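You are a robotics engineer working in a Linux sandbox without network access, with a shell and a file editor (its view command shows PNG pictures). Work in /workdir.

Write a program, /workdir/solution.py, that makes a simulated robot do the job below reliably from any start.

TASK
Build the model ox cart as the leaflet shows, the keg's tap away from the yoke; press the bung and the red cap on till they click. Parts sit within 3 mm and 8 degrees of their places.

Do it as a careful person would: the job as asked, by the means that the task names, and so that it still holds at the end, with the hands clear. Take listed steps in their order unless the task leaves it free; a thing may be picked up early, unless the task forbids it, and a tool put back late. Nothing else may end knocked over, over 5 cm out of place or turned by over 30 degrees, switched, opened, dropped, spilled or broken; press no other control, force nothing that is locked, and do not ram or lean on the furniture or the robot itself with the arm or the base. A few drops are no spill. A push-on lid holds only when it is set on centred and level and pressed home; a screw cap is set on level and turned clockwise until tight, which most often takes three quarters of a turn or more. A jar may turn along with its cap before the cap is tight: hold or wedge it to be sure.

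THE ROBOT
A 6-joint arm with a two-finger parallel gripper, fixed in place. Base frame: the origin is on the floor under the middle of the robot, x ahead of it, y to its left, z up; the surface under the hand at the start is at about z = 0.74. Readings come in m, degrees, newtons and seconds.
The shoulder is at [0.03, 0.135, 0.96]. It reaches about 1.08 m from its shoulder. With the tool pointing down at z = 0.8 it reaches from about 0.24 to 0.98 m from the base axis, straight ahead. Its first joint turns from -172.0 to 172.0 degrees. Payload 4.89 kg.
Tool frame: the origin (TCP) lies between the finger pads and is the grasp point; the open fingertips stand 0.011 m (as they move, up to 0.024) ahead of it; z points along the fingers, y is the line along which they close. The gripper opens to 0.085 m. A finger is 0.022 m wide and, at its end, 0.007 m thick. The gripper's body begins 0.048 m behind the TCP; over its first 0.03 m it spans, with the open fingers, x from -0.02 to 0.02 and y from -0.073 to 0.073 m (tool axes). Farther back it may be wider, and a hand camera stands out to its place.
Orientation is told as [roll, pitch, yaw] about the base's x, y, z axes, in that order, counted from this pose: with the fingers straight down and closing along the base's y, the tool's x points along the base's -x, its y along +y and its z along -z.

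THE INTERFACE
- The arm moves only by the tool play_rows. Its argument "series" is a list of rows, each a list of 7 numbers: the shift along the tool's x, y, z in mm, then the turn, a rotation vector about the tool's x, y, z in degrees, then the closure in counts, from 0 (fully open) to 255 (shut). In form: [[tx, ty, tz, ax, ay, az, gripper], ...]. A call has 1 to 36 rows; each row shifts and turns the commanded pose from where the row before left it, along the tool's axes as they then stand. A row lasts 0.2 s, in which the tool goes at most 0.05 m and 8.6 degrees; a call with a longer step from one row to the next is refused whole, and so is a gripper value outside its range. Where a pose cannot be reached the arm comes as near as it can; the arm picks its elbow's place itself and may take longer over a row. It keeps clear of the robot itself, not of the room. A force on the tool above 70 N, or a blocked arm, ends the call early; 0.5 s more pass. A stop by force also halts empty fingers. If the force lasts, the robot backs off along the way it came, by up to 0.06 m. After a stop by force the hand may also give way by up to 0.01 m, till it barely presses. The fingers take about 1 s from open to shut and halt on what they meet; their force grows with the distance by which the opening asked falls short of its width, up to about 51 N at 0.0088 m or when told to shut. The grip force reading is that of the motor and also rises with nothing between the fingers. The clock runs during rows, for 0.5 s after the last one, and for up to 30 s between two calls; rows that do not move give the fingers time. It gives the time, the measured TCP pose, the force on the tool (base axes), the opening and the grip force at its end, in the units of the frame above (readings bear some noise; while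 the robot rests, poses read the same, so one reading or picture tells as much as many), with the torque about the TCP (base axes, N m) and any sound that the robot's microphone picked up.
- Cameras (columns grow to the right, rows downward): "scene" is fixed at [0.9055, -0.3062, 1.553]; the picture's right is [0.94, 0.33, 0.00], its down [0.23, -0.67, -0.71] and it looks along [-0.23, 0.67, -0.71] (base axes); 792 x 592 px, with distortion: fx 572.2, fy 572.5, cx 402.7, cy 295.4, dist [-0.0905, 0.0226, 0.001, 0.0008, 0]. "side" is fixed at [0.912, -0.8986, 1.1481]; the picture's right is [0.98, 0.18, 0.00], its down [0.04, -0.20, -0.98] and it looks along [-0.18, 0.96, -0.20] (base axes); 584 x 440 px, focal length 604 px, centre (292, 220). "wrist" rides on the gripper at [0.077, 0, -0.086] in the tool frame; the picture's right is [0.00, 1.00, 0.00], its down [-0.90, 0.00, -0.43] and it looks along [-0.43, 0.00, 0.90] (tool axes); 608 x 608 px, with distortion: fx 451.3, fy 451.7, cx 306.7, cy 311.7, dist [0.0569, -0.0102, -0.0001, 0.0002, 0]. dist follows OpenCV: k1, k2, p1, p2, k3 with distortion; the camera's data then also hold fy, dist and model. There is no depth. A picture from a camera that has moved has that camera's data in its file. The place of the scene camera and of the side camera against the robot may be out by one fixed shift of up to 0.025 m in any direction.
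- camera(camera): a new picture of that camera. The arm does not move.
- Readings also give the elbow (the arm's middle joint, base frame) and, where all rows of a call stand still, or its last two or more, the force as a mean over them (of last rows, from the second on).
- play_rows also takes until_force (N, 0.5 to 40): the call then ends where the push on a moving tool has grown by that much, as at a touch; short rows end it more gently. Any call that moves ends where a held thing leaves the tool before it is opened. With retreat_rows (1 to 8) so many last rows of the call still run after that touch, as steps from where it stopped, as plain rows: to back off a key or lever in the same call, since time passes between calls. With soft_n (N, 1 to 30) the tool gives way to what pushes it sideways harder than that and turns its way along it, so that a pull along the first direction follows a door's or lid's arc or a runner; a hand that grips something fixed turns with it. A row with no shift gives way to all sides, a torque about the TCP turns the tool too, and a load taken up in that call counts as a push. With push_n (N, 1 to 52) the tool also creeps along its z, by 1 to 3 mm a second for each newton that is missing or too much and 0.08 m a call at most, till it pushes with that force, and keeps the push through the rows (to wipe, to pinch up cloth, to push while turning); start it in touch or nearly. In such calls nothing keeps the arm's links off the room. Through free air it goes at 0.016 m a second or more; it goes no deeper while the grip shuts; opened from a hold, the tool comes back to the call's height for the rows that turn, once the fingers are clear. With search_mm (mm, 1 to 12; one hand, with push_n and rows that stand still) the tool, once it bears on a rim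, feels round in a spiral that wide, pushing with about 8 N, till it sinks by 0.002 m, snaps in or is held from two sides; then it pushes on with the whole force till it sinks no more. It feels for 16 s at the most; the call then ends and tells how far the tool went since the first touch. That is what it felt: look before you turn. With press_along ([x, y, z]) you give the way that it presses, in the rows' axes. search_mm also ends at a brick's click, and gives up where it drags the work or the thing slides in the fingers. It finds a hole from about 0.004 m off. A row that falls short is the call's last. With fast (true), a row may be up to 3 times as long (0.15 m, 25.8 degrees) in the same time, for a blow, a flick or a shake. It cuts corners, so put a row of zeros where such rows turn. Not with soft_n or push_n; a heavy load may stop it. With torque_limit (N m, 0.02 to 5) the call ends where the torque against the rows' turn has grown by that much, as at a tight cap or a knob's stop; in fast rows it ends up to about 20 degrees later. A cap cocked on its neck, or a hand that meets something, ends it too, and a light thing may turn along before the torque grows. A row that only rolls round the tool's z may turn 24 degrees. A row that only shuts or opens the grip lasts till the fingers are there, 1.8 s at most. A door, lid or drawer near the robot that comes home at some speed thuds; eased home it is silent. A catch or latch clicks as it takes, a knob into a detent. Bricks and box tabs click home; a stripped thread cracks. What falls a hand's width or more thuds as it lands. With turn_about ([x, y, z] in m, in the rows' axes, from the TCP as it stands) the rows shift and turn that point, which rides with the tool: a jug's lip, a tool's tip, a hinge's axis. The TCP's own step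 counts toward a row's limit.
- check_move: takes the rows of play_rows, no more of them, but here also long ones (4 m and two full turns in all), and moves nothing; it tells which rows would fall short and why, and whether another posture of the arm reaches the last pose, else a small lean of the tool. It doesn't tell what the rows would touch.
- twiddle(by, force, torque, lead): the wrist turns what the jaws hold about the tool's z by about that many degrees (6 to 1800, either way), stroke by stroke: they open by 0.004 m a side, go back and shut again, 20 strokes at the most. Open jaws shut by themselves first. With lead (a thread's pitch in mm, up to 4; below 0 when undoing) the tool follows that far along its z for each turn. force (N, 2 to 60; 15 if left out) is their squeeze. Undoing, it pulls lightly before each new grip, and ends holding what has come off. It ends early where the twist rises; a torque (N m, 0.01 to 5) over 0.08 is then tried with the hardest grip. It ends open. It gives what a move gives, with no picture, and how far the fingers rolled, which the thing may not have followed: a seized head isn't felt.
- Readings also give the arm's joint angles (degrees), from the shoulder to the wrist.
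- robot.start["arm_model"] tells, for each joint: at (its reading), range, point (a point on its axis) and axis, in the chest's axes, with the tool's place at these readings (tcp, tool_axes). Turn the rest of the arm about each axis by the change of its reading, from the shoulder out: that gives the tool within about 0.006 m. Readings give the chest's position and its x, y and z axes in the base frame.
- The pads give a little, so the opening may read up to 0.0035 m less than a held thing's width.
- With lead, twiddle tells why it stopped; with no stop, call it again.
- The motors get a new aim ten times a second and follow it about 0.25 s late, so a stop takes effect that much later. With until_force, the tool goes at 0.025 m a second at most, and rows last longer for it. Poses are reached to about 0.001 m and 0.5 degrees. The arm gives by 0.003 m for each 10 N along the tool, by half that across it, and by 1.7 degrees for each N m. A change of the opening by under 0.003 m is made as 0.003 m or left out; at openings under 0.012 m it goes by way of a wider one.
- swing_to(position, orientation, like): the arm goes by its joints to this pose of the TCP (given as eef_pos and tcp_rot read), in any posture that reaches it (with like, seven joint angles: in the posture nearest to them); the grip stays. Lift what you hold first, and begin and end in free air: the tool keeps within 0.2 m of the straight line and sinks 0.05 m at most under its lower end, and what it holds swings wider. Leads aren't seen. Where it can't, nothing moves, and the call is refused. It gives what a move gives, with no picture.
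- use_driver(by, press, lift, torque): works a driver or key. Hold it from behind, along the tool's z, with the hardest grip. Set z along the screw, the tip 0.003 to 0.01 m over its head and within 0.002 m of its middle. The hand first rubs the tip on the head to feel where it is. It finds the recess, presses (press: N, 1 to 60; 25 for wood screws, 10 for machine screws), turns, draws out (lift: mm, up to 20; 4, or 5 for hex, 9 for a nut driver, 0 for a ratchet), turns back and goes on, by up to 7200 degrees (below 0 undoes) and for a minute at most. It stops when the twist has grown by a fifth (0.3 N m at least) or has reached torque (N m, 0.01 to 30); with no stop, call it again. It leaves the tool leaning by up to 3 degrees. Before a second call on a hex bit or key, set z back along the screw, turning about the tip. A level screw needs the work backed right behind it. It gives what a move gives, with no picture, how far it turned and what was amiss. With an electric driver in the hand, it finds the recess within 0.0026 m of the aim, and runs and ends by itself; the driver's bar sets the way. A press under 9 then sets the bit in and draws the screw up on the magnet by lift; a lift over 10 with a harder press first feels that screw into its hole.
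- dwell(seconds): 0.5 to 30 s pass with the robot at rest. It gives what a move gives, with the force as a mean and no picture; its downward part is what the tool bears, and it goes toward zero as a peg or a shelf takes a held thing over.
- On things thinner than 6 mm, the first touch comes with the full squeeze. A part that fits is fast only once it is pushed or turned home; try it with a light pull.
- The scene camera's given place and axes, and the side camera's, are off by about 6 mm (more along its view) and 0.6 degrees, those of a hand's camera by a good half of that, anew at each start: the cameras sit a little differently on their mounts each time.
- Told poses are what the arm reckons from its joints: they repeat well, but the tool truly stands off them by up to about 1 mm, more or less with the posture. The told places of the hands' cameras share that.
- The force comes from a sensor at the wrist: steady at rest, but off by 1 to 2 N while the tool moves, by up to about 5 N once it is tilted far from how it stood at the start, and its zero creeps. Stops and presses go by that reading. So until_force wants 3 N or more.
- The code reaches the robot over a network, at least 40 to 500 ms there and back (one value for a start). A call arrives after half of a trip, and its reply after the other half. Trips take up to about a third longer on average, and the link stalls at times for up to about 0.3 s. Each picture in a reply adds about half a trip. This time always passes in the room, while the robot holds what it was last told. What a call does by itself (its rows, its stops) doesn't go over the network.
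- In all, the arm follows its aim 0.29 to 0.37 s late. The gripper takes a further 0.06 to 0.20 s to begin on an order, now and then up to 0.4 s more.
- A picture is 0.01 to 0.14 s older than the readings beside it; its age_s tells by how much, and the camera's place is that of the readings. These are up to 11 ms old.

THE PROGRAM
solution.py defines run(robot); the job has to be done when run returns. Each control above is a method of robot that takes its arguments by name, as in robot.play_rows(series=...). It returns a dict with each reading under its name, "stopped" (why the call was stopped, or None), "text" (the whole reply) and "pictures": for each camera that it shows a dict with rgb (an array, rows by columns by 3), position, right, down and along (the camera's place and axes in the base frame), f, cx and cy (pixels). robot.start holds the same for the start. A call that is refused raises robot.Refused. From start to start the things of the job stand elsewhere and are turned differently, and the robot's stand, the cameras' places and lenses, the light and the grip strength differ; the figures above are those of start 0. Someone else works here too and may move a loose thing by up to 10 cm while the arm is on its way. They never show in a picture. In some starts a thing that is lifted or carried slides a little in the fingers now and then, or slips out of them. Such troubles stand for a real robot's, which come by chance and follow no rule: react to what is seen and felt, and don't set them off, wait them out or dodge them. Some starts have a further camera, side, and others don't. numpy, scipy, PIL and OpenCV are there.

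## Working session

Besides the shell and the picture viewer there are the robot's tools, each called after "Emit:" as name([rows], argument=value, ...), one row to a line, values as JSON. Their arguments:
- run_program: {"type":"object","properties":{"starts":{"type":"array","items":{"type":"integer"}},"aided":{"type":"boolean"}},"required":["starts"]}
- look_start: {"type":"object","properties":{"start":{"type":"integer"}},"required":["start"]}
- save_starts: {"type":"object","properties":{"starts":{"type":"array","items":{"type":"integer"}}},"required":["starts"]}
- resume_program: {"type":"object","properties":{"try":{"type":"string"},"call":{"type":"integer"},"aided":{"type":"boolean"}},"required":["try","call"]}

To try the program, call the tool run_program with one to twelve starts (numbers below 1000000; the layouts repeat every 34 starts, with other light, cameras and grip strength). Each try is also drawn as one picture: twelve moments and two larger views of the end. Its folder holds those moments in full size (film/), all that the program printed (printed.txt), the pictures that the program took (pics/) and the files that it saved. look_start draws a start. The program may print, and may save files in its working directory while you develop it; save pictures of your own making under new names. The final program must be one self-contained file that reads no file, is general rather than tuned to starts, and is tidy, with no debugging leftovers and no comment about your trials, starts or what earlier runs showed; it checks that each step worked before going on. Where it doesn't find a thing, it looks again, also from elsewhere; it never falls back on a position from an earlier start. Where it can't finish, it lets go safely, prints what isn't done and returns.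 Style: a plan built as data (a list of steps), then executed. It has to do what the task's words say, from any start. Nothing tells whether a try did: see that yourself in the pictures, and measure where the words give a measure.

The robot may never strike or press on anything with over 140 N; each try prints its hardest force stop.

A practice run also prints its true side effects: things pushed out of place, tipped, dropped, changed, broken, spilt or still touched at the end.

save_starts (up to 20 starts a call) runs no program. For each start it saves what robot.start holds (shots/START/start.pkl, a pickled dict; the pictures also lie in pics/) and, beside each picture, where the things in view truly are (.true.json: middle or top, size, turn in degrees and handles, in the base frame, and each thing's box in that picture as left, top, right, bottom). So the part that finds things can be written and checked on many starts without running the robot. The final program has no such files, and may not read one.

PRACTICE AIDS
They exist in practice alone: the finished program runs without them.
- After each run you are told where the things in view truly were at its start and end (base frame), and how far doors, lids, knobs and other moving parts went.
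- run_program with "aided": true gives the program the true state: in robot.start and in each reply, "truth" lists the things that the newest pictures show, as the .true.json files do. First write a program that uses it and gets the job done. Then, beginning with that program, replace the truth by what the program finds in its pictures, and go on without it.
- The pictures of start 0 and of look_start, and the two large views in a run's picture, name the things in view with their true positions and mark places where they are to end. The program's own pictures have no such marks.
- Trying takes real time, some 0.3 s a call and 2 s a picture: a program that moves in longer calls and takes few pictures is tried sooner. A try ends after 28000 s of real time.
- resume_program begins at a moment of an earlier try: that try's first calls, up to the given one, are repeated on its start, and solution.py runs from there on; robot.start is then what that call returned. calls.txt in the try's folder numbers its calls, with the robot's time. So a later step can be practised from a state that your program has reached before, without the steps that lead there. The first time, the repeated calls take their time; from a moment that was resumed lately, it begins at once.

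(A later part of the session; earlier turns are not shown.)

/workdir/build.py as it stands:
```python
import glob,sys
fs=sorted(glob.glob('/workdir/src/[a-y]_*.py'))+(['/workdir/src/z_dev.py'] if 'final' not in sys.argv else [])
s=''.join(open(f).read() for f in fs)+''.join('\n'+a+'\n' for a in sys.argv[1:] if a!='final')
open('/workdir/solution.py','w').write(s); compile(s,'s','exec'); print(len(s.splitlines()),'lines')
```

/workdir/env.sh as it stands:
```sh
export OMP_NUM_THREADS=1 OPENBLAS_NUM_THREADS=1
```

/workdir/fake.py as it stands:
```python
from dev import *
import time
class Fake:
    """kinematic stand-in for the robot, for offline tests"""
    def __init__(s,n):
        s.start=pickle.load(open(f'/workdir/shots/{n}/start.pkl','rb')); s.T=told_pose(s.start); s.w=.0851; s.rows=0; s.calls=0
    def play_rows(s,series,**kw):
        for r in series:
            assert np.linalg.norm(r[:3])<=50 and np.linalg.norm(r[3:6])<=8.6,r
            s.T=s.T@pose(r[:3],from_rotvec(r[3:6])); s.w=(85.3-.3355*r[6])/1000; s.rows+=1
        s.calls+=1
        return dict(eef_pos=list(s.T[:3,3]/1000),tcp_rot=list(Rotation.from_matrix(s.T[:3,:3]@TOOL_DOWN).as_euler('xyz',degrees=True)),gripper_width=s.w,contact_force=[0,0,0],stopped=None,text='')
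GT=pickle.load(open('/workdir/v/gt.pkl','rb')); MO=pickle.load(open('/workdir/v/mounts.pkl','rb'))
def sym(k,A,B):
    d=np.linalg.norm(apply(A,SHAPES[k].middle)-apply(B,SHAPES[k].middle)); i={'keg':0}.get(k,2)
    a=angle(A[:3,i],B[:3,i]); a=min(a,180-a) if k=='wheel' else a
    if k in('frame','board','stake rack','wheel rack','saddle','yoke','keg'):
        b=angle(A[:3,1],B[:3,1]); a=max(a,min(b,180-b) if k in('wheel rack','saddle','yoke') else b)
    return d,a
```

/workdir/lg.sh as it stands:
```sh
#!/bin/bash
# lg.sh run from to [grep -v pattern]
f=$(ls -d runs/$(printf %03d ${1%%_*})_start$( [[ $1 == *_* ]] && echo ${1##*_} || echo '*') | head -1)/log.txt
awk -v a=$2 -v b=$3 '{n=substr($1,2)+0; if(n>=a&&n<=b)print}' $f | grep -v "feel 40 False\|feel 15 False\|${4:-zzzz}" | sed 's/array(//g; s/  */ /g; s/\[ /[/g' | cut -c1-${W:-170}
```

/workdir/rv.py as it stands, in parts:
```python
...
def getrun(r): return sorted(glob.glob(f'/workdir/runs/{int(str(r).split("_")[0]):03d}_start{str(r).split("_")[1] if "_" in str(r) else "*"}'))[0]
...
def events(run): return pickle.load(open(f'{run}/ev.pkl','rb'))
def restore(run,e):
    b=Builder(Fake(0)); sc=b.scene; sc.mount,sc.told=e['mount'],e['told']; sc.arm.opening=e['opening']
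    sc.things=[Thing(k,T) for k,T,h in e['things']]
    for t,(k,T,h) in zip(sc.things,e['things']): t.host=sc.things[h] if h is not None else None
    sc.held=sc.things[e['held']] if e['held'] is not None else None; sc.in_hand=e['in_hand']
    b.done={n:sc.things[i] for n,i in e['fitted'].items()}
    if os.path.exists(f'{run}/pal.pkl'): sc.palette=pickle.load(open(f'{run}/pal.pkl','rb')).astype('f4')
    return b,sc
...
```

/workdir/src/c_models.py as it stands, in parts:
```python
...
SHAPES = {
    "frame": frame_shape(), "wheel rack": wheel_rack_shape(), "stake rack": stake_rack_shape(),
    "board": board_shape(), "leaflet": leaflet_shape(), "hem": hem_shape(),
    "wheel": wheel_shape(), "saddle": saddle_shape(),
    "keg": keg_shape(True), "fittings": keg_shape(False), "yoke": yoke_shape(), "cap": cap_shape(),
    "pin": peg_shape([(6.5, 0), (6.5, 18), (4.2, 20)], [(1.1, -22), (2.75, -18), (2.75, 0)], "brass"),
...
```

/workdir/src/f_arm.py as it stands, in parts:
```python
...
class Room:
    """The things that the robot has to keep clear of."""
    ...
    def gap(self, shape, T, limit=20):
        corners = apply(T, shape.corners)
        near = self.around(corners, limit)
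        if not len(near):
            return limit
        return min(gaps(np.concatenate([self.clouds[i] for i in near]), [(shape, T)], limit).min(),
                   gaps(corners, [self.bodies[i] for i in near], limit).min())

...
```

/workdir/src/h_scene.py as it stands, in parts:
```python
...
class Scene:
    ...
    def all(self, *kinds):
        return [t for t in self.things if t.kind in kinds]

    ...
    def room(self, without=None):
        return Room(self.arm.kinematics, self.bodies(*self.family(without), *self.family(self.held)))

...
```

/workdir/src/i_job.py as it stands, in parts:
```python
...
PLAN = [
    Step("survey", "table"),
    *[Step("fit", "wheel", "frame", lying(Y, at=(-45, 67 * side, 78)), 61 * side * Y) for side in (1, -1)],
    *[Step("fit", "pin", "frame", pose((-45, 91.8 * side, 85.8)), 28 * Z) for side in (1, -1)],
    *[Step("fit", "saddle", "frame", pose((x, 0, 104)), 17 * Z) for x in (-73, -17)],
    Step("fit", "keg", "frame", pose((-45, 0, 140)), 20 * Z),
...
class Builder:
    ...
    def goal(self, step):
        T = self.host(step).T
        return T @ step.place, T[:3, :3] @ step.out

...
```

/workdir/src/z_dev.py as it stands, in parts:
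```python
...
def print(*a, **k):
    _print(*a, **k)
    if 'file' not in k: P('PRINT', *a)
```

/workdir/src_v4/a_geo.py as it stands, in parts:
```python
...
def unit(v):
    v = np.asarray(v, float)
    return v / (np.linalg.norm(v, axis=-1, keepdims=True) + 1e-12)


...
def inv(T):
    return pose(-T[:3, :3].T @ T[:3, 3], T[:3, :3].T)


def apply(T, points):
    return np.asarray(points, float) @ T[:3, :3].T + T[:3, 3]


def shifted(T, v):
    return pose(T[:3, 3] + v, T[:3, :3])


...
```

```bash
cd /workdir; cat src/g_grasp.py; cat src/z_dev.py; cat chaos.py; ls runs | tail -12
```

```text
# ---------------------------------------------------------------- choosing grasps

# The fingers close along axis on a width about centre, their tips one of the depths beyond it, at one of the leans.
# A rough pinch leaves open how the part lies in the fingers, so it only serves to fetch a part from an awkward place.
Pinch = namedtuple("Pinch", "centre axis width depths cost leans rough", defaults=[range(0, 360, 15), False])
Grasp = namedtuple("Grasp", "T pinch cost")
Stance = namedtuple("Stance", "cost tool way opening")
Move = namedtuple("Move", "cost grasp take put origin site")

LIFT = 30 * Z
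STEEP, BACKWARD = (0, 15, 30, 37.5, 45, 52.5, 60, 75, 90), (105, 120, 135, 150)


def askew(z, diameter, length, skews):
    """Rough pinches, not square to its axis, of a cylinder whose middle is at z."""
    return [Pinch((0, 0, z), turn(X, sign * skew) @ Y, round(np.abs(heading(skew)) @ (diameter, length, 0)), (3.5, 2.2),
                  7 + min(skew, 90 - skew) / 10, range(45, 136, 15), True) for skew in skews for sign in (-1, 1)]


PINCHES = {
    "wheel": [Pinch((0, 44, 0), Z, 12, (14,), 0, [180]), Pinch((0, 0, 11), Y, 28, (3,), 4, STEEP)],
    "pin": [Pinch((0, 0, z), Y, 13, (5, 3.5), (z - 9.5) / 4, STEEP) for z in (9.5, 12, 14.5, 16)]
    + [Pinch((0, 0, 9.5), Y, 13, (3.5,), 2, BACKWARD), Pinch((0, 0, -1), Z, 42, (4, 3), 5, [0])]
    + askew(9.5, 13, 18, (12, 25, 40)) + askew(-1, 4, 42, [78]),
    "bung": [Pinch((0, 0, z), Y, 18, (5, 3.5), (z - 8.5) / 4, STEEP) for z in (8.5, 11, 13.5)]
    + [Pinch((0, 0, z), Y, 18, (3.5,), 4 - z / 3.5, (*BACKWARD, 180)) for z in (7, 3)] + [Pinch((0, 0, 4.5), Z, 25, (5, 3.5), 3, [0])]
    + askew(7.5, 18, 15, (15, 30, 45)) + askew(5, 13, 24, (60, 75)),
    "cap": [Pinch((0, 0, 7.5), Y, 18, (5, 3.5), 0, (*STEEP, *BACKWARD, 180)), Pinch((0, 0, 11.5), Y, 18, (3.5,), 3, STEEP),
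            Pinch((0, 0, 10), Z, 20, (4,), 5, [0])] + askew(8, 18, 14, (20, 45)),
    "stake": [Pinch((0, 0, 63), Y, 12.2, (10, 5, 3.5), 0, STEEP), Pinch((0, 0, 40), Y, 12.5, (5, 3.5), 3, STEEP + BACKWARD),
              Pinch((0, 0, 12), Y, 13, (3.5,), 5, (60, 90, 120))],
    "saddle": [Pinch((0, 0, 6), X, 14, (4,), 0), Pinch((0, 18, 7), X, 14, (5,), 1.5),
               Pinch((0, 0, 10), Y, 58, (7, 4), 2), Pinch((0, 0, -1.5), Z, 19, (4,), 5)],
    "yoke": [Pinch((0, 0, 7), X, 20, (4.5,), 0), Pinch((0, 45, 11), X, 20, (7,), 3), Pinch((0, 45, 11), Z, 14, (6,), 5)],
    "keg": [Pinch((0, 0, 0), turn(X, roll) @ Y, 57, (12, 6), 0.7 * (roll % 22.5 > 0)) for roll in np.arange(0, 180, 11.25)]
    + [Pinch((-27, 0, 0), turn(X, roll) @ Y, 55.5, (8,), 4) for roll in np.arange(0, 180, 22.5)],
}

# The turns about its own z axis after which a part looks as before.
ROUND = ("wheel", "pin", "bung", "cap", "stake")
SPINS = {kind: np.array([pose(R=turn(Z, a)) for a in range(0, 360, 15 if kind in ROUND else 360 if kind == "keg" else 180)])
         for kind in PINCHES}
SPINS["wheel"] = np.r_[SPINS["wheel"], SPINS["wheel"] @ pose(R=turn(X, 180))]


def nearest_alike(kind, goal, T):
    """Of the poses in which a part looks as it does at the goal, the one nearest to T."""
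    if kind not in ROUND:
        return min(goal @ SPINS[kind], key=lambda U: apart(U, T)[1])
    axis = -goal[:3, 2] if kind == "wheel" and goal[:3, 2] @ T[:3, 2] < 0 else goal[:3, 2]
    return pose(goal[:3, 3], swing(T[:3, 2], axis) @ T[:3, :3])


@functools.cache
def grasps(kind):
    """The tool poses, in a part's own frame, at which the fingers fit round it."""
    found, part = [], Room(None, [(SHAPES[kind], np.eye(4))])
    for pinch in PINCHES[kind]:
        first = np.cross(pinch.axis, X if abs(pinch.axis[0]) < 0.5 else -Y)
        for lean in pinch.leans:
            z = turn(pinch.axis, lean) @ first
            for (rank, depth), aside in itertools.product(enumerate(pinch.depths), (0, -3.8, 3.8, -7.5, 7.5)):
                R = axes(z, pinch.axis)
                T = pose(pinch.centre + R @ (aside, 0, depth - fingertip(pinch.width)), R)
                if part.gap(hand_shape(round(pinch.width + 6)), T, 2) > 0.5:
                    cost = pinch.cost + 0.5 * rank + abs(aside) / 7
                    found += [Grasp(T, pinch, cost), Grasp(T @ pose(R=turn(Z, 180)), pinch, cost)]
    return found, np.array([g.T for g in found]), np.array([g.cost for g in found])


class Site:
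    """A part's pose at which the hand takes it or lets it go.

    out is the shift that frees the part from there, shunned lists tool poses that have not worked, and step is the
    step that fits the part there, if it is not just put down.
    """

    def __init__(self, room, kind, T, out=LIFT, shunned=(), step=None):
        self.room, self.kind, self.T, self.out, self.step, self.known = room, kind, T, out, step, {}
        if kind in ROUND and abs(T[2, 2]) < 0.97:
            T = pose(T[:3, 3], axes(T[:3, 2], np.cross(Z, T[:3, 2])))
        all_grasps, from_tool, _ = grasps(kind)
        self.spun = T @ SPINS[kind]
        upward = self.spun[:, 2] @ from_tool
        widths, rough = np.array([(g.pinch.width + 4.5, g.pinch.rough) for g in all_grasps]).T[..., None]
        lowest = upward @ (0, 0, 0, 1) + fingertip(widths) * upward[..., 2] - 11 * np.abs(upward[..., 0]) \
            - (widths / 2 + 7.5) * np.abs(upward[..., 1])
        possible = (upward[..., 2] < -0.42) & (lowest > TABLE + 0.5)
        possible &= (rough == 0) | (np.abs(upward[..., 1]) < 0.27) & (abs(T[2, 2]) < 0.5)
        numbers, spins = np.nonzero(possible)
        tools = self.spun[spins] @ from_tool[numbers]
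        costs = room.kinematics.strain(tools) + 3 * np.maximum(tools[:, 2, :3] @ (-0.67, 0, 0.74) + 0.5, 0)
        for tool in shunned:
            costs += 4 * ((tools[:, :3, :3] * tool[:3, :3]).sum((1, 2)) > 2.9)
        self.costs = np.full(possible.shape, np.inf, np.float32)
        self.costs[possible] = costs
        self.least = self.costs.min(1)

    def stance(self, number, width):
        """The best way to stand at the part with one of its grasps, or None."""
        if number not in self.known:
            found = []
            for i in np.argsort(self.costs[number]):
                if self.costs[number, i] >= min([np.inf] + [s.cost - 0.3 for s in found]):
                    break
                found += self.tried(self.spun[i] @ grasps(self.kind)[1][number], self.costs[number, i], width)
            self.known[number] = min(found, key=lambda s: s.cost, default=None)
            self.least[number] = min([np.inf] + [s.cost for s in found])
        return self.known[number]

    def tried(self, tool, cost, width):
        def least(poses, opening):
            found = np.inf
            for T in poses:
                found = min(found, self.room.clearance(T, opening))
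                if found < 0.9:
                    break
            return found

        shut = least([tool, shifted(tool, self.out), shifted(tool, self.out / 2)], width)
        if shut >= 0.9:
            upward = unit(Z - tool[2, 1] * tool[:3, 1])
            for extra, (play, way) in enumerate(itertools.product((11, 7, 4.5), (upward, -tool[:3, 2]))):
                apart_ = least([shifted(tool, s * way) for s in (0, 12, 26, 42)], width + play)
                if apart_ >= 0.9:
                    tight = max(0, 1 - min(shut, apart_) / 6)
                    return [Stance(cost + 0.5 * extra + 2.5 * tight ** 2, tool, way, width + play)]
        return []


def shared_grasp(here, there, patience=300):
    """The best move from one site to another with one grasp, or None."""
    all_grasps, _, costs = grasps(here.kind)
    bounds, best = costs + here.least + there.least, None
    for number in np.argsort(bounds):
        if bounds[number] >= (best.cost - 0.5 if best else np.inf) or not patience:
            break
        grasp = all_grasps[number]
        a = here.stance(number, grasp.pinch.width)
        b = a and there.stance(number, grasp.pinch.width)
        patience -= bool(a)
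        if b and (not best or grasp.cost + a.cost + b.cost < best.cost):
            best = Move(grasp.cost + a.cost + b.cost, grasp, a, b, here, there)
    return best


def first_move(sites, patience=150):
    """The first move of the easiest way from the first site to the last, with regrasps at any of the others.

    Moves are priced by a guess until they are on the best way, and only then worked out.
    """
    base, last, moves = grasps(sites[0].kind)[2], len(sites) - 1, {}
    ease = np.array([np.exp(-2 * site.least - base) for site in sites], np.float32)
    costs = 2.5 - np.log(ease @ ease.T + 1e-30) / 2
    for _ in range(patience):
        efforts = np.where(costs < 30, 3 + costs + costs ** 2 / 20, np.inf) + [5 * bool(site.step) for site in sites]
        to_go = np.r_[np.full(last, np.inf), 0]
        for _ in range(6):
            to_go = np.minimum(to_go, (efforts + to_go).min(1))
        if to_go[0] == np.inf:
            return None
        way = [0]
        while way[-1] != last:
            way.append(np.argmin(efforts[way[-1]] + to_go))
        leg = next((leg for leg in [(way[-2], last), *zip(way, way[1:])] if leg not in moves), None)
        if not leg:
            return moves[0, way[1]]
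        moves[leg] = shared_grasp(sites[leg[0]], sites[leg[1]])
        for i in leg:
            ease[i] = np.exp(-2 * sites[i].least - base)
            costs[i] = costs[:, i] = 2.5 - np.log(ease @ ease[i] + 1e-30) / 2
        for leg, move in moves.items():
            costs[leg] = move.cost if move else np.inf


# ---------------------------------------------------------------- getting a part out of a corner

# From start the tool goes by shift, with the part in a rough pinch or, if the opening is 0, ahead of the shut fingers.
Nudge = namedtuple("Nudge", "cost start opening shift")

SLANTS = [turn(Z, yaw) @ turn(Y, tilt) @ TOOL_DOWN @ turn(Z, roll) for yaw in range(0, 360, 10)
          for tilt in (0, 20, 35, 45, 52, 58, 64, 70) for roll in (0, 90, 180, 270) if not roll or tilt in (20, 35)]


def openness(places, bodies):
    """Up to 1: how much room there is for the hand above some places, and how well it reaches them."""
    cone = np.mean([gaps(places + up * Z, bodies, 0.75 * up) / (0.75 * up) for up in (12, 28, 55, 80, 110)], 0)
    return cone - np.maximum(np.linalg.norm(places[:, :2], axis=1) - 920, 0) / 400


class Corner:
    """Finds ways to slide a part into the open. inside tells how far places lie within the known part of the table."""

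    def __init__(self, room, shape, T, inside):
        self.room, self.part, self.points = room, Room(None, [(shape, T)]), apply(T, np.r_[shape.dots, shape.cloud])
        self.foot, self.ways = self.under(apply(T, shape.dots.mean(0)), self.points[:, 2].min() + 6), []
        snug = min(room.gap(shape, shifted(T, 3 * Z)), 0.5) - 1
        for way in map(heading, range(0, 360, 15)):
            places = [self.foot]
            while len(places) < 13 and places[-1][2] == self.foot[2]:
                shift = 10 * len(places) * way
                if inside(self.foot + shift) < min(inside(self.foot), 20) or room.gap(shape, shifted(T, shift + 3 * Z)) < snug:
                    break
                places.append(self.under(self.foot + shift, self.foot[2] + 1))
            gains = 40 * openness(np.array(places), room.bodies) - np.arange(len(places)) / 10
            if gains.max() > gains[0] + 1:
                self.ways.append((way, gains[:gains.argmax() + 1] - gains[0]))

    def under(self, point, top):
        levels = footholds(point[None, :2], self.room.bodies)[:, 2]
        return np.r_[point[:2], max([TABLE, *levels[levels < top]])]

    def stand(self, point, R, opening):
        """The tool pose with the fingertips just off the ground below a point."""
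        height = self.foot[2] + 2.5 + np.abs(R[2]) @ (11, 7.5 + opening / 2, 0)
        return pose(np.r_[point[:2], height] - fingertip(0.7 * opening) * R[:, 2], R)

    def slide(self, cost, start, opening, way, gains):
        """The best nudge, if any, from a start along one of the ways."""
        shifts = [(10 * n + 4 * (n > 0 and not opening)) * way for n in range(len(gains))]
        free = list(itertools.takewhile(lambda gap: gap > 1.2, (self.room.clearance(shifted(start, s), opening) for s in shifts)))
        n = np.argmax([0, *gains[1:len(free)]])
        return [Nudge(cost - gains[n] + 4 / min(free[:n + 1]), start, opening, shifts[n])] if gains[n] > 1 else []

    def pushes(self, R):
        found = []
        for (way, gains), aside in itertools.product(self.ways, (0, 6, -6)):
            start = self.stand(self.foot + aside * np.cross(Z, way), R, 0)
            while (gap := self.part.gap(hand_shape(0), start, 4)) < 3:
                start = shifted(start, (gap - 5) * way)
            found += self.slide(2 + abs(aside) / 4, start, 0, way, gains)
        return found

    def drags(self, R):
        found = []
        for point in [self.foot, *self.points[np.argmax(self.points[:, :2] @ circle(1, 6).T, 0)] * 0.6 + 0.4 * self.foot]:
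            x, y, z = apply(inv(self.stand(point, R, 20)), self.points).T
            between_pads = (np.abs(x) < 13) & (z < fingertip(20) + 2)
            if ((np.abs(x) < 9) & (z < fingertip(20) - 3)).any():
                lo, hi = y[between_pads].min(), y[between_pads].max()
                opening = round(hi - lo + 6)
                start = self.stand(point + (lo + hi) / 2 * R[:, 1], R, min(opening, 85))
                if opening < 75 and self.room.clearance(start, opening) > 1.2 and self.part.gap(hand_shape(opening), start, 2) > 1:
                    cost = np.linalg.norm((point - self.foot)[:2]) / 20
                    found += [nudge for way, gains in self.ways for nudge in self.slide(cost, start, opening, way, gains)]
        return found

    def nudges(self):
        """Some of the best nudges, the best first."""
        tools, found = [self.stand(self.foot, R, 0) for R in SLANTS], []
        strains = self.room.kinematics.strain(np.array(tools))
        for number in np.argsort(strains)[:np.isfinite(strains).sum() if self.ways else 0]:
            if self.room.gap(hand_shape(0), tools[number]) > -6:
                some = self.drags(SLANTS[number]) + self.pushes(SLANTS[number])
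                found += [n._replace(cost=n.cost + strains[number]) for n in sorted(some, key=lambda n: n.cost)[:2]]
            if len(found) > 60:
                break
        return sorted(found, key=lambda nudge: nudge.cost)


# ======== dev hooks
import pickle, time, traceback, os
np.set_printoptions(precision=2, suppress=True, linewidth=200)
LOG = open('log.txt', 'w'); EV = []; T0 = time.time(); NP = [0]; B = [None]; NC = [0]
def P(*a): print(f'[{NC[0]} p{NP[0]} {time.time()-T0:.0f}s]', *a, file=LOG, flush=True)
def d6(A, Bb): return np.r_[Bb[:3, 3] - A[:3, 3], rotvec(Bb[:3, :3] @ A[:3, :3].T)]
def wrap(cls, name):
    def deco(f):
        old = getattr(cls, name)
        setattr(cls, name, lambda self, *a, **k: f(old, self, *a, **k))
    return deco
def snap(tag, **k):
    sc = B[0].scene
    EV.append(dict(tag=tag, pic=NP[0], call=NC[0], mount=sc.mount, told=sc.told, opening=sc.arm.opening, in_hand=sc.in_hand, held=sc.things.index(sc.held) if sc.held else None,
                   fitted={n: sc.things.index(t) for n, t in B[0].done.items() if t in sc.things},
                   things=[(t.kind, t.T, sc.things.index(t.host) if t.host in sc.things else None) for t in sc.things], **k))
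    pickle.dump(EV, open('ev.pkl', 'wb'))
AG = [0, 0]; _agreement = agreement
def agreement(shape, *a):
    r = _agreement(shape, *a)
    if B[0] and B[0].scene.held and shape is B[0].scene.held.shape: AG[:] = max(AG[0], r[0]), AG[1] + 1
    return r
class Spy:
    def __init__(s, r): s.r = r; s.start = r.start; s.Refused = r.Refused; s.truth = None
    def camera(s, **k):
        r = s.r.camera(**k); NP[0] += 1; NC[0] += 1; p = r['pictures'][k['camera']]; s.truth = r.get('truth')
        os.makedirs('mine', exist_ok=True)
        pickle.dump(dict(p, rgb=cv2.imencode('.jpg', np.asarray(p['rgb']), [1, 98, cv2.IMWRITE_JPEG_SAMPLING_FACTOR, cv2.IMWRITE_JPEG_SAMPLING_FACTOR_444])[1], truth=s.truth), open(f'mine/{NP[0]}.pkl', 'wb')); return r
    def play_rows(s, **k):
        r = s.r.play_rows(**k); NC[0] += 1
        extra = [l for l in r['text'].split('\n') if not l.startswith(('t:', 'eef', 'tcp', 'contact', 'wrist', 'grip', 'joint', 'elbow', 'chest', 'mean', 'stopped in row'))]
        if extra or (r['stopped'] and 'as was asked' not in r['stopped']): P('  TEXT', r['stopped'], extra, r['contact_force'])
        return r
@wrap(Builder, '__init__')
def _(old, s, robot): old(s, Spy(robot)); B[0] = s
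@wrap(Scene, 'survey')
def _(old, s):
    old(s); P('survey', s.mount[:3, 3], s.arm.shift, [(t.kind, t.middle[:2].round().tolist()) for t in s.things if not t.host]); snap('survey'); pickle.dump(s.palette.astype('f2'), open('pal.pkl', 'wb'))
@wrap(Scene, 'spot')
def _(old, s, kind, views, *a, **k):
    v, T = old(s, kind, views, *a, **k); th = k.get('thing') or (a[2] if len(a) > 2 else None)
    P('  spot', kind, len(views), round(v, 2), '' if T is None else d6(th.T, T) if th else T[:3, 3].round()); snap('spot', kind=kind, n=len(views), T=T); return v, T
@wrap(Scene, 'refit')
def _(old, s, thing, view, spread, others, *a):
    T = thing.T; ok = old(s, thing, view, spread, others, *a)
    P('  refit', thing.kind, ok, round(merit(thing.shape, thing.T, view, others, s.palette), 2), d6(T, thing.T)); snap('refit'); return ok
@wrap(Builder, 'take')
def _(old, s, part):
    move = s.move
    P('take', part.kind, part.middle, 'cost', round(move.cost, 1), 'tilt', round(angle(move.take.tool[:3, 2], -Z)), round(angle(move.put.tool[:3, 2], -Z)), move.grasp.pinch[:3], 'open', move.take.opening, move.put.opening)
    old(s, part); P('  held', round(s.arm.opening, 1), s.arm.force, d6(inv(move.grasp.T), s.scene.in_hand))
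@wrap(Builder, 'nudge')
def _(old, s, part):
    F = s.scene.all('frame')[0].T; P('nudge', part.kind, apply(inv(F), part.middle)); snap('nudge'); r = old(s, part); P('  nudged', r, apply(inv(F), part.middle), s.arm.opening, round(angle(s.arm.aim[:3, 2], -Z))); return r
@wrap(Builder, 'sight')
def _(old, s, *a):
    T = s.scene.in_hand; AG[:] = 0, 0; r = old(s, *a); P('  sight', round(AG[0], 2), AG[1], d6(T, s.scene.in_hand)); snap('sight'); return r
@wrap(Arm, 'feel')
def _(old, s, T, force, *a):
    e = d6(s.aim, s.at); r = old(s, T, force, *a); P('  feel', force, r, 'before', e[:3], 'after', d6(T, s.at), s.force); return r
@wrap(Builder, 'sits')
def _(old, s, step, part, views):
    r = old(s, step, part, views); g = nearest_alike(part.kind, s.goal(step)[0], part.T); D = inv(g) @ part.T
    P('  sits', part.kind, r, round(merit(part.shape, part.T, views, s.scene.bodies(part), s.scene.palette), 2), D[:3, 3], rotvec(D[:3, :3])); snap('sits'); return r
@wrap(Arm, 'play')
def _(old, s, poses, **o):
    a = s.at; r = old(s, poses, **o)
    if 'push_n' in o: P('  push', o['push_n'], d6(a, s.at)[:3], s.force)
    return r
@wrap(Arm, 'bear')
def _(old, s, f):
    a = s.at; old(s, f); P('  bear', f, d6(a, s.at), s.force)
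@wrap(Arm, 'reckon_from')
def _(old, s, T):
    d = d6(s.at, T); old(s, T)
    if np.abs(d[:3]).max() > 1.0 or np.abs(d[3:]).max() > 0.3: P('  reckon', d)
@wrap(Builder, 'build')
def _(old, s):
    r = old(s); snap('end'); return r
_run = run
def run(robot):
    try: _run(robot)
    except Exception: P(traceback.format_exc()); print(traceback.format_exc()[-600:])
    P('end')
_print = print
def print(*a, **k):
    _print(*a, **k)
    if 'file' not in k: P('PRINT', *a)
TRIES = 4
RNG = [None]; DROPPED = set()
@wrap(Builder, 'insert')
def _(old, s, step):
    sc, arm = s.scene, s.arm
    if RNG[0] is None: RNG[0] = np.random.default_rng(int(sc.all('frame')[0].T[0, 3]) // 5 + SALT)
    rng = RNG[0]
    if step.host not in RACKS and step.kind not in DROPPED and step.kind in CHAOS:
        DROPPED.add(step.kind)
        T = hover(s.move.site, s.move.put); back = (arm.aim - T)[:3, 3] * (1, 1, 0)
        T = shifted(T, rng.uniform(10, 130) * unit(back)); T[2, 3] = max(T[2, 3], TABLE + 185)
        sc.travel(T); arm.open_to(arm.opening + 12); arm.shut(); arm.open_to(0)
        P('CHAOS', step.kind, apply(inv(sc.all('frame')[0].T), T[:3, 3]))
        raise Setback('let go on purpose')
    return old(s, step)
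@wrap(Builder, 'build')
def _(old, s):
    skipped = []
    while True:
        left = old(s)
        if not left or PLAN[left[0]].kind not in ('pin', 'bung', 'stake'): return skipped + left
        n = left[0]; skipped.append(n); P('SKIP', PLAN[n].action, PLAN[n].kind)
        gone = [t for t in s.scene.all(PLAN[n].kind) if t not in s.done.values() and not t.host]
        for m in range(n, n + 1 + (PLAN[n].kind == 'bung' and PLAN[n].action == 'fit')): s.done[m] = gone[0] if gone else None; PLAN[m] = PLAN[m]._replace(action='skip')
017_start4
017_start6
017_start8
018_start0
019_start0
020_start0
021_start19
021_start20
021_start22
021_start23
021_start25
021_start26
```

```bash
cd /workdir; W=170 ./lg.sh 21_19 20 150 | head -120
```

```text
[27 p13 47s] spot frame 13 0.81 [431. 517. 739.]
[27 p13 50s] spot full board 13 0.89 [814. 246. 739.]
[27 p13 53s] spot full stake rack 13 0.93 [349. 871. 739.]
[27 p13 55s] spot full wheel rack 13 0.88 [208. 622. 739.]
[31 p15 81s] reckon [-2.39 0.35 0.16 0. 0.03 0.03]
[34 p16 90s] reckon [1.71 1.51 -0.1 0.03 -0.04 -0.13]
[36 p17 97s] reckon [-0.94 -2.16 0.15 0.08 -0.1 0.07]
[36 p17 139s] spot keg 17 0.91 [604. 460. 768.]
[36 p17 171s] spot saddle 17 0.82 [658. 503. 746.]
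[36 p17 197s] spot saddle 17 0.75 [701. 521. 750.]
[36 p17 209s] spot pin 17 0.82 [325. 704. 746.]
[36 p17 215s] spot pin 17 0.82 [252. 734. 746.]
[36 p17 219s] spot bung 17 0.87 [853. 205. 749.]
[36 p17 223s] spot cap 17 0.85 [782. 292. 757.]
[36 p17 223s] survey [79.7 -1.17 -93.53] [-0.97 -0.23 0.06] [('frame', [430.0, 517.0]), ('board', [751.0, 319.0]), ('stake rack', [382.0, 866.0]), ('wheel rack', [206.0, 
[36 p17 224s] take wheel [228.87 652.19 804.73] cost 0.3 tilt 0 0 ((0, 44, 0), [0., 0., 1.]), 12) open 23 23
[39 p18 252s] refit wheel True 0.8 [-0.13 -0.45 -0.21 -0.15 -0.1 -0.05]
[42 p18 258s] feel 8 False before [0.26 -0.28 -0.41] after [-0.22 -0.99 -0.49 0.19 -0.03 0.28] [0.9 0.4 0.3]
[44 p18 265s] held 12.0 [0.2 1. -1.3] [-0.41 -0. -0.49 0. -0.01 -0. ]
[46 p18 279s] PRINT fit wheel: the arm was stopped on its way
[50 p19 297s] sight 0.94 4 [-0.38 -0.17 0.05 0.12 -0.47 0.05]
[52 p19 306s] feel 7 False before [-0.1 -0.1 0.15] after [0.06 0.06 1.71 -0.11 0.02 -0.14] [-0.3 0.1 3.6]
[60 p21 324s] spot wheel 2 0.84 [-0.14 0.07 -0.41 0.06 -0.04 -0. ]
[60 p21 325s] take wheel [228.78 652.22 804.04] cost 0.3 tilt 0 0 ((0, 44, 0), [0., 0., 1.]), 12) open 23 23
[63 p22 334s] refit wheel True 0.8 [-0.35 -0.07 0. -0.29 0.08 0.18]
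[66 p22 340s] feel 8 False before [0.09 -0.06 0.04] after [-0.05 -0.55 -0.74 -0.26 -0.15 0.12] [0.2 0.4 0.4]
[68 p22 348s] held 12.0 [0.4 0.1 -0.9] [-0.48 0. -0.65 -0. -0.27 -0. ]
[70 p22 363s] PRINT fit wheel: the arm was stopped on its way
[74 p23 381s] sight 0.94 4 [-0.1 -0.1 -0.05 0.08 -0.12 -0.06]
[76 p23 389s] feel 7 False before [0.31 -0.27 -0.22] after [-0.36 -0.19 2.28 -0.2 -0.1 0.02] [0. -0.6 4.7]
[109 p38 453s] spot wheel 2 0.93 [-0.27 0.86 1.13 -101.14 75.3 128.05]
[109 p38 453s] take wheel [228.25 652.7 805.44] cost 0.3 tilt 0 0 ((0, 44, 0), [0., 0., 1.]), 12) open 23 23
[112 p39 462s] reckon [-0.18 1.02 -0.15 0.06 -0.1 -0. ]
[112 p39 462s] refit wheel True 0.86 [0.15 0.3 -0.13 0.06 -0.04 0.29]
[115 p39 468s] feel 8 False before [-0.11 -0.05 0.32] after [0.13 0.11 -0.74 0.13 -0.01 -0.26] [0.1 -0.3 0.8]
[117 p39 475s] held 12.0 [0.5 -0.1 -0.6] [-0.03 0. -0.74 -0. -0.07 0. ]
[119 p39 488s] PRINT fit wheel: the arm was stopped on its way
[123 p40 505s] sight 0.98 4 [0.2 -0.14 0.06 0.1 0.24 -0.06]
[125 p40 514s] feel 7 False before [-0.08 -0.49 0. ] after [-0.51 -0.21 1.9 -0.03 -0.08 0.07] [0. -0.7 4.8]
[132 p42 529s] reckon [-0.08 -1.08 0.02 -0.04 -0.04 0.05]
[132 p42 530s] spot wheel 2 0.82 [0.04 -0.31 -1.48 101.86 -76.34 127.16]
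[132 p42 530s] take wheel [227.86 652.15 803.86] cost 0.3 tilt 0 0 ((0, 44, 0), [0., 0., 1.]), 12) open 23 23
[135 p43 536s] refit wheel True 0.79 [-0.17 0.08 0.08 -0.13 0.16 0.19]
[138 p43 542s] feel 8 False before [-0. 0.06 0.1 ] after [-0.77 0.1 0.04 0.1 -0.13 0.06] [0.3 -0.2 0.3]
[140 p43 549s] held 12.0 [0.1 -0.1 -0.7] [0.58 -0. 0.04 0. -0.04 -0. ]
[142 p43 563s] PRINT fit wheel: the arm was stopped on its way
[146 p44 583s] sight 0.88 4 [-0.24 -0.07 -0.07 -0.06 -0.3 0. ]
[148 p44 591s] feel 7 False before [0.2 0.62 0.14] after [0.59 0.88 2. -0.16 0.12 0.11] [-0.3 -1.2 5.6]
[150 p44 596s] PRINT Not done: fit wheel, fit wheel, fit pin, fit pin, fit saddle, fit saddle, fit keg, fit bung, press bung, check cart, fit stake, fit stake, fit stake,
[150 p44 596s] end
```

```bash
cd /workdir; ls runs/021_start19 runs/021_start19/* | head -40; sed -n 44,50p runs/021_start19/calls.txt | cut -c1-600
```

```text
runs/021_start19/calls.txt
runs/021_start19/ev.pkl
runs/021_start19/film.png
runs/021_start19/log.txt
runs/021_start19/pal.pkl
runs/021_start19/printed.txt
runs/021_start19/solution.py

runs/021_start19:
calls.txt
ev.pkl
film
film.png
log.txt
mine
pal.pkl
pics
printed.txt
solution.py

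runs/021_start19/film:
00_0s.png
01_18s.png
02_34s.png
03_63s.png
04_119s.png
05_143s.png
06_164s.png
07_203s.png
08_247s.png
09_296s.png
10_350s.png
11_392s.png

runs/021_start19/mine:
1.pkl
10.pkl
11.pkl
12.pkl
13.pkl
44 134.8 s play_rows
45 140.7 s play_rows
46 143.4 s play_rows
47 144.8 s play_rows
48 150.7 s play_rows
49 153.7 s play_rows
50 153.9 s camera
```

```bash
cd /workdir; cat rv.py; cat mv.py
```

```text
from fake import *
def getrun(r): return sorted(glob.glob(f'/workdir/runs/{int(str(r).split("_")[0]):03d}_start{str(r).split("_")[1] if "_" in str(r) else "*"}'))[0]
def pic(run,n):
    p=pickle.load(open(f'{run}/mine/{n}.pkl','rb')); p['rgb']=cv2.imdecode(p['rgb'],1); return p
def events(run): return pickle.load(open(f'{run}/ev.pkl','rb'))
def restore(run,e):
    b=Builder(Fake(0)); sc=b.scene; sc.mount,sc.told=e['mount'],e['told']; sc.arm.opening=e['opening']
    sc.things=[Thing(k,T) for k,T,h in e['things']]
    for t,(k,T,h) in zip(sc.things,e['things']): t.host=sc.things[h] if h is not None else None
    sc.held=sc.things[e['held']] if e['held'] is not None else None; sc.in_hand=e['in_hand']
    b.done={n:sc.things[i] for n,i in e['fitted'].items()}
    if os.path.exists(f'{run}/pal.pkl'): sc.palette=pickle.load(open(f'{run}/pal.pkl','rb')).astype('f4')
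    return b,sc
def overlay(sc,v,s=1.5,extra=(),box=None):
    im=cv2.resize((v.image[:,:,::-1]//32).astype("u1"),None,fx=s,fy=s,interpolation=cv2.INTER_CUBIC)
    B=sc.bodies()+([(sc.held.shape,v.tool@sc.in_hand)] if sc.held else [])+list(extra)
    for i,(S,T) in enumerate(B+[(pads_shape(round(sc.arm.opening,1)),v.tool)]):
        bl=v.blockers
        if i==len(B): v.blockers=[]
        t=Trace(S,T,v,B[:i]+B[i+1:],count=500).search(2); v.blockers=bl
        for u,o,c in zip(t.uv,t.offset,t.contrast):
            p=(u+.5)*s-.5; cv2.circle(im,(int(p[0]*16),int(p[1]*16)),11,(0,255,0) if abs(o)<1 and c>.05 else (255,0,255),-1,cv2.LINE_AA,4)
    if box: im=im[int(box[1]*s):int(box[3]*s),int(box[0]*s):int(box[2]*s)]
    return im
if __name__=='__main__':
    run=getrun(sys.argv[1]); E=events(run); ims=[]; s=float(os.environ.get('S',1.2)); box=eval(os.environ.get('BOX','None'))
    for n in map(int,sys.argv[2:]):
        m=min([e['pic'] for e in E if e['pic']>=n] or [E[-1]['pic']]); e=[e for e in E if e['pic']==m][-1]
        b,sc=restore(run,e); v=sc.view(pic(run,n))
        ims.append(overlay(sc,v,s,[(SHAPES[e['kind']],e['T'])] if e['tag']=='spot' and e['T'] is not None else [],box) if not os.environ.get('RAW') else cv2.resize((v.image[:,:,::-1]//32).astype("u1"),None,fx=s,fy=s))
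    sheet(ims,'v/a.png',int(os.environ.get('C',2 if len(ims) in (2,4) else 3)),1,sys.argv[2:])
# mv.py run:pic ... -> v/a.png
from rv import *
ims=[]; s=float(os.environ.get('S',0.9)); box=eval(os.environ.get('BOX','None'))
for a in sys.argv[1:]:
    r,n=a.split(':'); raw=n.endswith('r'); n=int(n.rstrip('r')); run=getrun(r); E=events(run)
    m=min([e['pic'] for e in E if e['pic']>=n] or [E[-1]['pic']]); e=[e for e in E if e['pic']==m][-1]
    b,sc=restore(run,e); v=sc.view(pic(run,n))
    if raw:
        im=cv2.resize((v.image[:,:,::-1]//32).astype("u1"),None,fx=s,fy=s,interpolation=cv2.INTER_CUBIC)
        ims.append(im[int(box[1]*s):int(box[3]*s),int(box[0]*s):int(box[2]*s)] if box else im)
    else: ims.append(overlay(sc,v,s,[(SHAPES[e['kind']],e['T'])] if e['tag']=='spot' and e['T'] is not None else [],box))
sheet(ims,'v/a.png',int(os.environ.get('C',2 if len(ims) in (2,4) else 3)),1,sys.argv[1:])
```

```bash
cd /workdir; ls runs/021_start19/pics | head -60 | tr '\n' ' '; grep -n "" runs/021_start19/log.txt | sed -n 16,30p | cut -c1-200
```

```text
000_scene.json 000_scene.png 000_side.json 000_side.png 000_wrist.json 000_wrist.png 003_wrist.json 003_wrist.png 006_wrist.json 006_wrist.png 009_wrist.json 009_wrist.png 011_wrist.json 011_wrist.png 014_wrist.json 014_wrist.png 016_wrist.json 016_wrist.png 019_wrist.json 019_wrist.png 021_wrist.json 021_wrist.png 024_wrist.json 024_wrist.png 026_wrist.json 026_wrist.png 029_wrist.json 029_wrist.png 031_wrist.json 031_wrist.png 034_wrist.json 034_wrist.png 037_wrist.json 037_wrist.png 040_wrist.json 040_wrist.png 044_wrist.json 044_wrist.png 047_wrist.json 047_wrist.png 051_wrist.json 051_wrist.png 066_wrist.json 066_wrist.png 074_wrist.json 074_wrist.png 078_wrist.json 078_wrist.png 082_wrist.json 082_wrist.png 095_wrist.json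 095_wrist.png 103_wrist.json 103_wrist.png 105_wrist.json 105_wrist.png 107_wrist.json 107_wrist.png 110_wrist.json 110_wrist.png 16:[36 p17 223s] survey [ 79.7   -1.17 -93.53] [-0.97 -0.23  0.06] [('frame', [430.0, 517.0]), ('board', [751.0, 319.0]), ('stake rack', [382.0, 866.0]), ('wheel rack', [206.0, 622.0]), ('leaflet', [6
17:[36 p17 224s] take wheel [228.87 652.19 804.73] cost 0.3 tilt 0 0 ((0, 44, 0), array([0., 0., 1.]), 12) open 23 23
18:[39 p18 252s]   refit wheel True 0.8 [-0.13 -0.45 -0.21 -0.15 -0.1  -0.05]
19:[42 p18 258s]   feel 8 False before [ 0.26 -0.28 -0.41] after [-0.22 -0.99 -0.49  0.19 -0.03  0.28] [0.9 0.4 0.3]
20:[44 p18 265s]   feel 40 False before [-0.22 -0.99 -0.49] after [-0.32 -0.89 -1.59  0.21 -0.17  0.28] [ 0.2  1.  -1.3]
21:[44 p18 265s]   held 12.0 [ 0.2  1.  -1.3] [-0.41 -0.   -0.49  0.   -0.01 -0.  ]
22:[46 p18 279s] PRINT fit wheel: the arm was stopped on its way
23:[50 p19 297s]   sight 0.94 4 [-0.38 -0.17  0.05  0.12 -0.47  0.05]
24:[52 p19 306s]   feel 7 False before [-0.1  -0.1   0.15] after [ 0.06  0.06  1.71 -0.11  0.02 -0.14] [-0.3  0.1  3.6]
25:[54 p19 309s]   feel 15 False before [-0.14  0.36 -0.29] after [-0.15 -0.15 -0.29 -0.11  0.02 -0.14] [0.5 0.4 0. ]
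26:[60 p21 324s]   spot wheel 2 0.84 [-0.14  0.07 -0.41  0.06 -0.04 -0.  ]
27:[60 p21 325s] take wheel [228.78 652.22 804.04] cost 0.3 tilt 0 0 ((0, 44, 0), array([0., 0., 1.]), 12) open 23 23
28:[63 p22 334s]   refit wheel True 0.8 [-0.35 -0.07  0.   -0.29  0.08  0.18]
29:[66 p22 340s]   feel 8 False before [ 0.09 -0.06  0.04] after [-0.05 -0.55 -0.74 -0.26 -0.15  0.12] [0.2 0.4 0.4]
30:[68 p22 348s]   feel 40 False before [-0.05 -0.45 -0.64] after [-0.25 -0.15 -1.14 -0.26 -0.15  0.12] [ 0.4  0.1 -0.9]
```

View /workdir/runs/021_start19/film/05_143s.png

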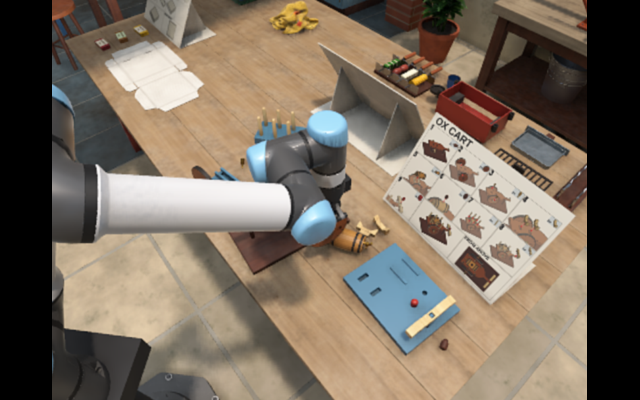

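```bash
cd /workdir; . ./env.sh; python build.py; cat > t39.py <<'E'
from rv import *
run=getrun('21_19'); e=[e for e in events(run) if e['tag']=='survey'][0]
b,sc=restore(run,e); F=sc.all('frame')[0].T
for t in sc.things: print(t.kind, apply(inv(F),t.middle).round())
for step in PLAN[1:3]:
    T,out=b.goal(step); room=sc.room(sc.all('wheel')[0])
    print([ (s,round(room.gap(SHAPES['wheel'],shifted(T,s*unit(out))),1)) for s in range(0,100,10)])
    k=Room(None,[(t.shape,t.T) for t in sc.all('keg')])
    print([ (s,round(k.gap(SHAPES['wheel'],shifted(T,s*unit(out))),1)) for s in range(0,100,10)])
E
python t39.py; cat t21.py | head -30; cat t19.py
```

```text
2207 lines
frame [-0.  0. 63.]
board [-128.  355.   26.]
yoke [-132.  449.   49.]
stake rack [-180. -303.   14.]
stake [-103. -347.   60.]
stake [-140. -382.   60.]
stake [-138. -311.   60.]
stake [-174. -346.   60.]
stake [-172. -275.   60.]
stake [-209. -309.   60.]
wheel rack [ 110. -221.   14.]
wheel [  73. -231.   66.]
wheel [ 147. -211.   66.]
leaflet [-444. -194.  137.]
leaflet [-393.  295.  137.]
keg [-108.  162.   29.]
saddle [-174.  151.    7.]
saddle [-215.  165.   16.]
pin [ -34. -211.    7.]
pin [   4. -280.    7.]
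bung [-134.  509.   10.]
cap [-136.  395.   28.]
[(0, np.float64(-5.7)), (10, np.float64(-5.7)), (20, np.float64(-5.7)), (30, np.float64(-7.0)), (40, np.float64(-9.9)), (50, np.float64(-14.8)), (60, np.float64(-20.7)), (70, np.float64(-19.9)), (80, np.float64(-16.9)), (90, np.float64(-14.2))]
[(0, np.float64(20.0)), (10, np.float64(14.4)), (20, np.float64(5.9)), (30, np.float64(-1.9)), (40, np.float64(-9.9)), (50, np.float64(-14.8)), (60, np.float64(-20.7)), (70, np.float64(-19.9)), (80, np.float64(-16.9)), (90, np.float64(-14.2))]
[(0, np.float64(-5.7)), (10, np.float64(-5.7)), (20, np.float64(-5.7)), (30, np.float64(-7.0)), (40, np.float64(-8.0)), (50, np.float64(-3.0)), (60, np.float64(7.0)), (70, np.float64(17.0)), (80, np.float64(20.0)), (90, np.float64(20.0))]
[(0, 20), (10, 20), (20, 20), (30, 20), (40, 20), (50, 20), (60, 20), (70, 20), (80, 20), (90, 20)]
from t18 import *
S=dict(scenes()); ims=[]
for name in sys.argv[1:]:
    b,sc=build(S[name]); t=sc.all('frame')[0]; im=top(sc,t,half=560,s=0.55); c=t.middle[:2]
    for p in sc.free_places(sc.all('pin')[0],6): cv2.circle(im,tuple((((p[:2]-c)*(1,-1)+560)*0.55).astype(int)),4,(0,160,0),-1)
    ims.append(im)
sheet(ims,'v/a.png',2,1,sys.argv[1:])
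from t17 import *
def simulate(name,L,drop=None,seed=0):
    b,sc=build(L); msg=f'{name}: '; T0=time.time(); rng=np.random.default_rng(seed); sc.mount=pose((77,0,-86),axes((-.43,0,.9),(-.9,0,-.43)))
    for number,step in enumerate(PLAN):
        if step.action!='fit': continue
        sp=[t for t in sc.all(step.kind) if t not in b.done.values() and t.T[2,3]>700]
        if not sp: msg+=f'no {step.kind}; '; continue
        part=min(sp,key=lambda t: np.linalg.norm(t.middle-b.goal(step)[0][:3,3])); b.shunned=[]
        if drop and step.kind in drop:
            while 1:
                R=RESTS[part.kind]; T=pose(rng.uniform(500,850)*heading(rng.uniform(15,70))+TABLE*Z,turn(Z,rng.uniform(0,360)))@R[rng.integers(len(R))]
                if sc.room(part).gap(part.shape,T)>10: part.T,part.host=T,None; break
        if not drop or step.kind in drop:
          t0=time.time(); msg+=part.kind
          for k in range(7):
            mv=b.plan_move(step,part,13+4*k); tg=mv and mv.site.step
            if not mv: msg+=' NONE'; break
            tl=lambda T:angle(T[:3,2],-Z)
            msg+=f' {mv.cost:.0f}'+'r'*mv.grasp.pinch.rough + (f'({tl(mv.take.tool):.0f},{tl(mv.put.tool):.0f})' if tl(mv.take.tool)+tl(mv.put.tool)>3 else '')+'s'*len(b.shunned)
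            part.T=mv.put.tool@inv(mv.grasp.T); part.host=None; sc.arm.aim=shifted(mv.put.tool,STAND_OFF*mv.put.way)
            if tg:
                if tg is step: break
                part.host=b.host(tg); msg+='SEAT'
          else: msg+=' LOOP'
          msg+=f' [{time.time()-t0:.0f}s]; ' if time.time()-t0>8 else '; '
        part.T=b.goal(step)[0]; part.host=b.host(step); b.done[number]=part
    print(msg,round(time.time()-T0),flush=True)
if __name__=='__main__':
    S=scenes(); i=int(sys.argv[1])
    for k,(name,L) in enumerate(S):
        if k%2==i: simulate(name,L,sys.argv[2:],k)
```

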